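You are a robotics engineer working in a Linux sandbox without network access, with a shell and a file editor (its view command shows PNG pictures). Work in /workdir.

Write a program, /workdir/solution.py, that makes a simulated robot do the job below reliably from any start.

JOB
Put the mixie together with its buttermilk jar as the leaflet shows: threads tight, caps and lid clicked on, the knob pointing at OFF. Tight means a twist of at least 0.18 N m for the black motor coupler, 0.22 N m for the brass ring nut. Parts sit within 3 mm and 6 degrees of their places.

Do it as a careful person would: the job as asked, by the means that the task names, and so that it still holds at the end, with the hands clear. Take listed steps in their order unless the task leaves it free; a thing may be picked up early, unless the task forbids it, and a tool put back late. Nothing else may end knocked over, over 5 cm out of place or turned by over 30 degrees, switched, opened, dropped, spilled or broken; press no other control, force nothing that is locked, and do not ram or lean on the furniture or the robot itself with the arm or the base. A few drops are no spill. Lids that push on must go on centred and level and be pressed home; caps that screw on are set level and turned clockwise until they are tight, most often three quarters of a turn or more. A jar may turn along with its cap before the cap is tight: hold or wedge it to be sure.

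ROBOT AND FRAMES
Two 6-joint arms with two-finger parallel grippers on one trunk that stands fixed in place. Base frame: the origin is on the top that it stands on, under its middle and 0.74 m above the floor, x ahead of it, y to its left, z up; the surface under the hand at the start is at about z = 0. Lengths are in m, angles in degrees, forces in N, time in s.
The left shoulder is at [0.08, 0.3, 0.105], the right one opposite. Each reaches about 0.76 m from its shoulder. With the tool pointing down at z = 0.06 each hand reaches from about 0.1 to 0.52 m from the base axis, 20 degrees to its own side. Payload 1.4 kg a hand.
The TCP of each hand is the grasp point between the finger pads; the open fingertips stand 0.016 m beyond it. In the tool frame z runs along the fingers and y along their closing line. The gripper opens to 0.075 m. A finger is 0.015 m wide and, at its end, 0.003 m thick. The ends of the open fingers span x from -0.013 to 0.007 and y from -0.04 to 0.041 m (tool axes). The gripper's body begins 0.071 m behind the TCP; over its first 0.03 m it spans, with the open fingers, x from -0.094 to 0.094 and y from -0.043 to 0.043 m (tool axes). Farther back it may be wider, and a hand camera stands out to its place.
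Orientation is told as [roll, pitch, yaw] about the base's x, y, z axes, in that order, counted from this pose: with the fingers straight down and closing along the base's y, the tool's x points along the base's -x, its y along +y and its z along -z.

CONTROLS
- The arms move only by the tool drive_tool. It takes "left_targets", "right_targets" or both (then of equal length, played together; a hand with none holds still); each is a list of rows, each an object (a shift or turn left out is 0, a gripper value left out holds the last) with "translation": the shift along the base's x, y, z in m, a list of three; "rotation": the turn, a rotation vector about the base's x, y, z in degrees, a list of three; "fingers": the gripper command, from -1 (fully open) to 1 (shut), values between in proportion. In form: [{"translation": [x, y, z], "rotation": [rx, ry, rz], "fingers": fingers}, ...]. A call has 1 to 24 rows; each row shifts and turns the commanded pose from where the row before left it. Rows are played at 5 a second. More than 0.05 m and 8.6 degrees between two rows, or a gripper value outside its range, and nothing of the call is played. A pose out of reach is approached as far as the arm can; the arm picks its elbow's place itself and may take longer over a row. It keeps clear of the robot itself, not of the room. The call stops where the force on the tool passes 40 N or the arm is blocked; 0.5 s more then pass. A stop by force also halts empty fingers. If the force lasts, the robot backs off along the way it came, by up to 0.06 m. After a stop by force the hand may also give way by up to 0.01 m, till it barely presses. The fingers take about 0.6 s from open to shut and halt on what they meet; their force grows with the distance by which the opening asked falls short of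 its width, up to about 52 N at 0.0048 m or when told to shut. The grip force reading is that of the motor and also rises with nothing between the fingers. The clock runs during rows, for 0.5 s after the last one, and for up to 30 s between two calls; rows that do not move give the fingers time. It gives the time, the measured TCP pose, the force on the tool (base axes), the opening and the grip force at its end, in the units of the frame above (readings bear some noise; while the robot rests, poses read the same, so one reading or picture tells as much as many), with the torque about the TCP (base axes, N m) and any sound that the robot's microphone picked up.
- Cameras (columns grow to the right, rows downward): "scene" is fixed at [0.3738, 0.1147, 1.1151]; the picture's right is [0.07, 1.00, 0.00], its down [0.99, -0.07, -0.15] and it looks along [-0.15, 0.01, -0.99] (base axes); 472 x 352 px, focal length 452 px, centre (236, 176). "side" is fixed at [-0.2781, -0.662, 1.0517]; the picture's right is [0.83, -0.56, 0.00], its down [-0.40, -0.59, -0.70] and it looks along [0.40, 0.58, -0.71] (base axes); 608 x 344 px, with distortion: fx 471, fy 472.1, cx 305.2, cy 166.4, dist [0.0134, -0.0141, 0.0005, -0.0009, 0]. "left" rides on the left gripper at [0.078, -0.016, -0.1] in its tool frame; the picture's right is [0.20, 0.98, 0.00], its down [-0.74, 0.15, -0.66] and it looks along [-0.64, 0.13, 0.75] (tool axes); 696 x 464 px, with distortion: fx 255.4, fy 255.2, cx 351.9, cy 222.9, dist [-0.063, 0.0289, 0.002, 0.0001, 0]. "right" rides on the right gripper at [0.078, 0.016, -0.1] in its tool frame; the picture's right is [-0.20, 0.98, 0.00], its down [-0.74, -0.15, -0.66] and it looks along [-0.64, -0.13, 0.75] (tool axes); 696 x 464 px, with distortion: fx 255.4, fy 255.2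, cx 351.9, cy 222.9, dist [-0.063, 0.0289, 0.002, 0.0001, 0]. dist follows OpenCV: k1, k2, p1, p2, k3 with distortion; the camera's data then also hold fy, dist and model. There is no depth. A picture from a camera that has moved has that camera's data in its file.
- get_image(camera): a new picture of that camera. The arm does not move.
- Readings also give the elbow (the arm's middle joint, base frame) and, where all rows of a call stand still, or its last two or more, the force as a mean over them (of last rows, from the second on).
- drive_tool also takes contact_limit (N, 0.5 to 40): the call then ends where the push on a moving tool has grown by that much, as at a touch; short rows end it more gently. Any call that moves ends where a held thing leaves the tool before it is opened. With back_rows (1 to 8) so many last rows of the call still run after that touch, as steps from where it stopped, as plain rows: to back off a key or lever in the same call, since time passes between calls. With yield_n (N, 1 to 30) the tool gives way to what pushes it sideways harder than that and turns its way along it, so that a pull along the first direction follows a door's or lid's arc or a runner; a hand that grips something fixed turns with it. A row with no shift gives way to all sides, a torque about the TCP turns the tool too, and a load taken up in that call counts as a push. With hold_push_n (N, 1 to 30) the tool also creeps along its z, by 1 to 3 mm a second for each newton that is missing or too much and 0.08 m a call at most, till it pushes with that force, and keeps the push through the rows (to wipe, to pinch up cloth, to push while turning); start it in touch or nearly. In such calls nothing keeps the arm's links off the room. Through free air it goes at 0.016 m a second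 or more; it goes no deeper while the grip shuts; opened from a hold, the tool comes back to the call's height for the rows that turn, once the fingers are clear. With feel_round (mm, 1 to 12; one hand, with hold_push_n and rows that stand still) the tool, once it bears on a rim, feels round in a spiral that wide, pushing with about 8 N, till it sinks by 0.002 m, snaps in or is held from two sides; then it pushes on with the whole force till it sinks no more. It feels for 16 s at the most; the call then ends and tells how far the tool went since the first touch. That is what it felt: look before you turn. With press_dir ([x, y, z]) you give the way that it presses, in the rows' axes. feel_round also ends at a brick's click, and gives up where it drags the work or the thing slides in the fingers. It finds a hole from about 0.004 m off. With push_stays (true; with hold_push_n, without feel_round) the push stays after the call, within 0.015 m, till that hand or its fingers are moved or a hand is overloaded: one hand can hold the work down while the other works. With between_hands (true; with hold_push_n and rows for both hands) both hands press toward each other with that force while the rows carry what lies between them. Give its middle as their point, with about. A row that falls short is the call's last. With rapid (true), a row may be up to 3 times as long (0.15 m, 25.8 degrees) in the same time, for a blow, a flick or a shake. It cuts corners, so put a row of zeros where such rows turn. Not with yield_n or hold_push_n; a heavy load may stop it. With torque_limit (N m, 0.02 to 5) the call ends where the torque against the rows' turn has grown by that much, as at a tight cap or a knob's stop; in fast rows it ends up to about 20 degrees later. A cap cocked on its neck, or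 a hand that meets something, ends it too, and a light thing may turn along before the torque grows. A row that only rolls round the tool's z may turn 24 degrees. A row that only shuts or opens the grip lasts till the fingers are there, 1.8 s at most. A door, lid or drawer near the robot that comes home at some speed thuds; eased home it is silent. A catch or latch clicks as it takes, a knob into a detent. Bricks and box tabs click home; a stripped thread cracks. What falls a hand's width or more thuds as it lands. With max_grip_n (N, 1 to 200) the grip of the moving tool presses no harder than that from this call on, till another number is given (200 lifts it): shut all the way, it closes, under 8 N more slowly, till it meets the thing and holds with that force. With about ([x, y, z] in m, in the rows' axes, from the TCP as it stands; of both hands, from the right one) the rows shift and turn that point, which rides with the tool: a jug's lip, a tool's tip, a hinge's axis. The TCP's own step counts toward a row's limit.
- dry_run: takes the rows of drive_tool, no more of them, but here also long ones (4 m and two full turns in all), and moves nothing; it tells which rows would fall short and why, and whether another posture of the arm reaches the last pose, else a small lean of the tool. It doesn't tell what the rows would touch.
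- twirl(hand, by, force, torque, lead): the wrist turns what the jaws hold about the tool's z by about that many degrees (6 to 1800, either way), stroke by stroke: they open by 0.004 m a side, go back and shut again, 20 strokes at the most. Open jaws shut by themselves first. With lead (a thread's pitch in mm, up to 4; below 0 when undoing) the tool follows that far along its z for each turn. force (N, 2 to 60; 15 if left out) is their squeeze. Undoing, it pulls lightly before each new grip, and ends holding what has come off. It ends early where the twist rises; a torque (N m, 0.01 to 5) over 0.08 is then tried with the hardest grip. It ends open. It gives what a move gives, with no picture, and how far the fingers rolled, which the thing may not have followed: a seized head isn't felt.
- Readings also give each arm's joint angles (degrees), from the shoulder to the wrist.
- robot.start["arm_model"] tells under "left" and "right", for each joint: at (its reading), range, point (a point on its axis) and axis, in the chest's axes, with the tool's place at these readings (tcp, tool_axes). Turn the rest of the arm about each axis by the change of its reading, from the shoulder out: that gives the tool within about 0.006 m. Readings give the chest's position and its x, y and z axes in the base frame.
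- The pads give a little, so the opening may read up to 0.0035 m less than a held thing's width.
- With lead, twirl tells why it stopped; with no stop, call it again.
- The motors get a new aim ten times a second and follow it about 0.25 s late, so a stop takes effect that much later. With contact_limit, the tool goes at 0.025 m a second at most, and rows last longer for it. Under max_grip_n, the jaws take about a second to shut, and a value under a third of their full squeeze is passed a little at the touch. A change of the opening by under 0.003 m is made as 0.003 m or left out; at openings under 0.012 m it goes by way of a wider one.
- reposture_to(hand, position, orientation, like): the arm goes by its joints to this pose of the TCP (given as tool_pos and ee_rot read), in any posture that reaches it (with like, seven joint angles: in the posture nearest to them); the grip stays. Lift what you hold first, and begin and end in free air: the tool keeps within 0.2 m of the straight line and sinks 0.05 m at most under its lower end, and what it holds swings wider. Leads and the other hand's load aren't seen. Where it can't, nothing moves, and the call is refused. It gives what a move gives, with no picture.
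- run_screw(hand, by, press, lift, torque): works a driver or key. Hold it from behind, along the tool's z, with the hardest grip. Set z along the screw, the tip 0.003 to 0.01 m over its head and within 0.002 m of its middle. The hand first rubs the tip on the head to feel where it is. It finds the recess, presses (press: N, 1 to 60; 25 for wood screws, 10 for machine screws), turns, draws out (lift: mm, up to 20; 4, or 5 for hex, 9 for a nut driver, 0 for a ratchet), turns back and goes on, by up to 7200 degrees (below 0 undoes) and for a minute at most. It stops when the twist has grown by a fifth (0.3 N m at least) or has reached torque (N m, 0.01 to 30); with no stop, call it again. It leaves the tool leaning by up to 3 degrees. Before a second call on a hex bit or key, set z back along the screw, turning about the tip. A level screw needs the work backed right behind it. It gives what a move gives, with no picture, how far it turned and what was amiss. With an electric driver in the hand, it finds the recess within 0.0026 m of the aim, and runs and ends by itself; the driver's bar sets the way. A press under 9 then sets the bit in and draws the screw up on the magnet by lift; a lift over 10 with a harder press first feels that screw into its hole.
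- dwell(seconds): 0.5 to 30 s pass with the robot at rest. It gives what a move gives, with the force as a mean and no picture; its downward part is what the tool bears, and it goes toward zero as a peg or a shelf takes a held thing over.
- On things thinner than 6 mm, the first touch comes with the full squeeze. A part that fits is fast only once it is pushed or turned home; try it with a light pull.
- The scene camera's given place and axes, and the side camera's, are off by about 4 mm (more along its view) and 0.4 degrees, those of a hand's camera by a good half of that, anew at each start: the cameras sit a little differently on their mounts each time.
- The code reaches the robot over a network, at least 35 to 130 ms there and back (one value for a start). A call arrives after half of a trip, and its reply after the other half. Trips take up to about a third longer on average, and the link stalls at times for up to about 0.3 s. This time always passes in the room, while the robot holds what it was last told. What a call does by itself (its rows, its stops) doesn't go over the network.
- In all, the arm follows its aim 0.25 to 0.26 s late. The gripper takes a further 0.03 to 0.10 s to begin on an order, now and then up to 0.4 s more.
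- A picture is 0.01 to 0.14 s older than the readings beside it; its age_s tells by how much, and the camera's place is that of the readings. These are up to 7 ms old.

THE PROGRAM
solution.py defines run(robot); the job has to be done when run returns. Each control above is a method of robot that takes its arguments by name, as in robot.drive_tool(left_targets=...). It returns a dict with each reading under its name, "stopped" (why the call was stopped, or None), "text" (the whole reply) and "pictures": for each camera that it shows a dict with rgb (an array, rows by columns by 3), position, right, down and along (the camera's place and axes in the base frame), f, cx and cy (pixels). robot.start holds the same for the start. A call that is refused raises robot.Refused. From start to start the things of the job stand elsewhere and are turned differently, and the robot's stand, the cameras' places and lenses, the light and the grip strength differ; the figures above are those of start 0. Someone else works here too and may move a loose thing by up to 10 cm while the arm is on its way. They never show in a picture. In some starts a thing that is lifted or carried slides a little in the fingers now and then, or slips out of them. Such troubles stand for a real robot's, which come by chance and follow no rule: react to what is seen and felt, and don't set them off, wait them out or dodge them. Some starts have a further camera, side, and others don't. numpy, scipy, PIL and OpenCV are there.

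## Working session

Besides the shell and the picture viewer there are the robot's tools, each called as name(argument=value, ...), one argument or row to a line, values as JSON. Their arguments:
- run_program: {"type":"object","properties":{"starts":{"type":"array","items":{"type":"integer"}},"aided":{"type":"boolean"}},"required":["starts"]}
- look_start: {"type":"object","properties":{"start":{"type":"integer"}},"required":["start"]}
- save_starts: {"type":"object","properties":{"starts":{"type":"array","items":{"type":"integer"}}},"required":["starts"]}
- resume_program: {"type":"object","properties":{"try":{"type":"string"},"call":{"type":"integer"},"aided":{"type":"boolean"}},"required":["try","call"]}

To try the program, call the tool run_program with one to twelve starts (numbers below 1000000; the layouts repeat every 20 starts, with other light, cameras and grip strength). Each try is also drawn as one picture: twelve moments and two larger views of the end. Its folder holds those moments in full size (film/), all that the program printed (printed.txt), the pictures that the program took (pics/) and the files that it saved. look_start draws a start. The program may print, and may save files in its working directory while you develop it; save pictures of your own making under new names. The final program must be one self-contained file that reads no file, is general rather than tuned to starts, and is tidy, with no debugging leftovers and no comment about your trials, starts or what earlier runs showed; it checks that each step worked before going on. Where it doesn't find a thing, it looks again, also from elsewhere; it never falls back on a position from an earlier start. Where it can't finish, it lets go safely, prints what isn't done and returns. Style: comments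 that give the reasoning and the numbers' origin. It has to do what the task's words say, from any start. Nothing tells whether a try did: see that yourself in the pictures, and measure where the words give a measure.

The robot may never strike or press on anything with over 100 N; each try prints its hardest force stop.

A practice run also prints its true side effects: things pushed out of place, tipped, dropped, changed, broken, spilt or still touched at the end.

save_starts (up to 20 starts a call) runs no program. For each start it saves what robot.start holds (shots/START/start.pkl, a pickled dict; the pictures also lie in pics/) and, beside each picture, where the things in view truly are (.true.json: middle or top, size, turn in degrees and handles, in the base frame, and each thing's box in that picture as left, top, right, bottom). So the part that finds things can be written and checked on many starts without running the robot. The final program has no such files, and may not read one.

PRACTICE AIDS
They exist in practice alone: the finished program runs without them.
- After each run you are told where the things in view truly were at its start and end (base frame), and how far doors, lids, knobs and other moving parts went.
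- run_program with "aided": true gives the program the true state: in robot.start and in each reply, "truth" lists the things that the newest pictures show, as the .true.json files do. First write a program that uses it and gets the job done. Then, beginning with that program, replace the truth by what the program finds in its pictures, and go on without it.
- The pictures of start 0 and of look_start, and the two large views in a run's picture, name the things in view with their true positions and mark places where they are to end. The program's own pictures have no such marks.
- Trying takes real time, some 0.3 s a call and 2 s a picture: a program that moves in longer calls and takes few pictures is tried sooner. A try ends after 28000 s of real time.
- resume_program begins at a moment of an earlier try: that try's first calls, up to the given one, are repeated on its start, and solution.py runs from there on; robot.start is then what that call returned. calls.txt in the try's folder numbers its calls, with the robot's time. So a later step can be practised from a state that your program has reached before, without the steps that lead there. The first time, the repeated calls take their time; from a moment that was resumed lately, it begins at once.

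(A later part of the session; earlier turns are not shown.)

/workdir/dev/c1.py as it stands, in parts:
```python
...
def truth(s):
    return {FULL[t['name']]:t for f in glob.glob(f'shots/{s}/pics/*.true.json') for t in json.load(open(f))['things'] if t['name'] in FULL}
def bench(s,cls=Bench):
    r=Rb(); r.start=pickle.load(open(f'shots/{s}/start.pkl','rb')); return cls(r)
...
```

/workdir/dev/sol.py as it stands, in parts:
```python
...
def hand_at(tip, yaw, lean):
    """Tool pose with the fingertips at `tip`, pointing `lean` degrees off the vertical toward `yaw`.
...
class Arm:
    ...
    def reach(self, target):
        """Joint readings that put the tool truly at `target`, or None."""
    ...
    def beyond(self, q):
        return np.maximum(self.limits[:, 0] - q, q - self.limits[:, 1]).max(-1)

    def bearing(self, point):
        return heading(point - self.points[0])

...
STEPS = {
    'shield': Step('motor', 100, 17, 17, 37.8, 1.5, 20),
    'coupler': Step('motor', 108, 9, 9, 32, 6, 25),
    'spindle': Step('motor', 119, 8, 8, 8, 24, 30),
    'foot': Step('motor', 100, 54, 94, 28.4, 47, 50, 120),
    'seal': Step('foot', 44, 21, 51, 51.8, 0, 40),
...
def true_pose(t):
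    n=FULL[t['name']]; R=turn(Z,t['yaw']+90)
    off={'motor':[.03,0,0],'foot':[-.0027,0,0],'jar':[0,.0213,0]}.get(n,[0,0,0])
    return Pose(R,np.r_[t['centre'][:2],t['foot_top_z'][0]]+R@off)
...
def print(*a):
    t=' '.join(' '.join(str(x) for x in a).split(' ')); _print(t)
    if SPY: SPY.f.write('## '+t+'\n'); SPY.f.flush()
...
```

```bash
cd /workdir; python3 - <<'E'
import cv2,numpy as np,glob,os
t=[]
for s in range(40):
    f=f'shots/{s}/pics/000_side.png'
    if os.path.exists(f) and len(t)<16:
        im=cv2.resize(cv2.imread(f),(380,215),interpolation=cv2.INTER_AREA); cv2.putText(im,str(s),(4,16),0,.6,(0,255,255),2); t.append(im)
t+=[t[0]*0]*(-len(t)%4)
cv2.imwrite('pics/o.png',np.vstack([np.hstack(t[i:i+4]) for i in range(0,len(t),4)]))
E
cat > /tmp/a.py <<'E'
import sys; sys.path.insert(0,'/workdir/dev')
from c1 import *
sol.dbg=lambda *a:None
for s in range(20):
    b=bench(s,Job); T=truth(s)
    m=true_pose(T['motor']); out=[]
    def ml(arm,p):
        for l in range(0,70,2):
            q=arm.reach(hand_at(p,arm.bearing(p),l))
            if q is not None and arm.beyond(q)<-.035: return l
        return 99
    for n,z in (('shield',.126),('spindle',.158),('whipper',.208),('cap',.208),('lid',.242),('stopper',.255)):
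        p=true_pose(T[n]).p+Z*(STEPS[n].depth+.04)
        out.append(f"{n[:4]} L{ml(b.left,p)}/{ml(b.left,m(z*Z))} R{ml(b.right,m(z*Z))}")
    print(s,(m.p[:2]*1e3).round(),' '.join(out))
E
python3 /tmp/a.py
```

```text
0 [362.  92.] shie L0/4 R20 spin L26/10 R24 whip L20/18 R32 cap L36/18 R32 lid L26/24 R38 stop L52/28 R40
1 [331. 123.] shie L0/0 R22 spin L24/6 R26 whip L18/16 R34 cap L34/16 R34 lid L24/24 R40 stop L50/26 R42
2 [341. 109.] shie L0/2 R20 spin L26/8 R26 whip L20/16 R32 cap L36/16 R32 lid L26/24 R38 stop L50/26 R40
3 [335.  99.] shie L0/2 R18 spin L24/8 R22 whip L20/18 R30 cap L36/18 R30 lid L26/24 R36 stop L52/26 R38
4 [312.  94.] shie L0/0 R16 spin L26/6 R20 whip L20/16 R28 cap L36/16 R28 lid L26/24 R34 stop L52/26 R36
5 [300.   4.] shie L10/6 R6 spin L44/10 R12 whip L38/20 R20 cap L56/20 R20 lid L42/26 R26 stop L99/28 R28
6 [352. 113.] shie L0/2 R22 spin L26/8 R26 whip L18/18 R34 cap L36/18 R34 lid L26/24 R40 stop L50/26 R42
7 [330. 106.] shie L0/0 R18 spin L24/6 R24 whip L18/16 R30 cap L34/16 R30 lid L24/24 R36 stop L50/26 R38
8 [317.   1.] shie L12/6 R6 spin L46/12 R12 whip L38/20 R20 cap L56/20 R20 lid L40/26 R26 stop L99/28 R28
9 [307. 109.] shie L0/0 R18 spin L26/6 R22 whip L20/16 R30 cap L36/16 R30 lid L26/22 R36 stop L52/26 R38
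10 [322. 104.] shie L0/0 R18 spin L26/6 R22 whip L20/16 R30 cap L36/16 R30 lid L26/24 R36 stop L52/26 R38
11 [314. 107.] shie L0/0 R18 spin L26/6 R22 whip L20/16 R30 cap L36/16 R30 lid L26/22 R36 stop L52/26 R38
12 [343. 107.] shie L0/2 R20 spin L24/8 R24 whip L18/18 R32 cap L36/18 R32 lid L26/24 R38 stop L50/26 R40
13 [357.  96.] shie L0/4 R20 spin L26/8 R24 whip L22/18 R32 cap L36/18 R32 lid L30/24 R38 stop L54/26 R40
14 [346. 102.] shie L0/2 R20 spin L24/8 R24 whip L18/18 R32 cap L34/18 R32 lid L26/24 R38 stop L50/26 R40
15 [326. 124.] shie L0/0 R22 spin L24/6 R26 whip L18/16 R34 cap L34/16 R34 lid L24/24 R38 stop L48/26 R40
16 [343. 107.] shie L0/2 R20 spin L26/8 R24 whip L20/18 R32 cap L36/18 R32 lid L26/24 R38 stop L50/26 R40
17 [335. 103.] shie L0/2 R20 spin L26/8 R24 whip L20/16 R32 cap L36/16 R32 lid L26/24 R36 stop L50/26 R40
18 [321.  93.] shie L0/0 R16 spin L26/6 R20 whip L20/16 R28 cap L36/16 R28 lid L26/24 R34 stop L52/26 R36
19 [363. 113.] shie L0/2 R24 spin L26/8 R28 whip L20/18 R36 cap L36/18 R36 lid L26/24 R40 stop L52/26 R42
```

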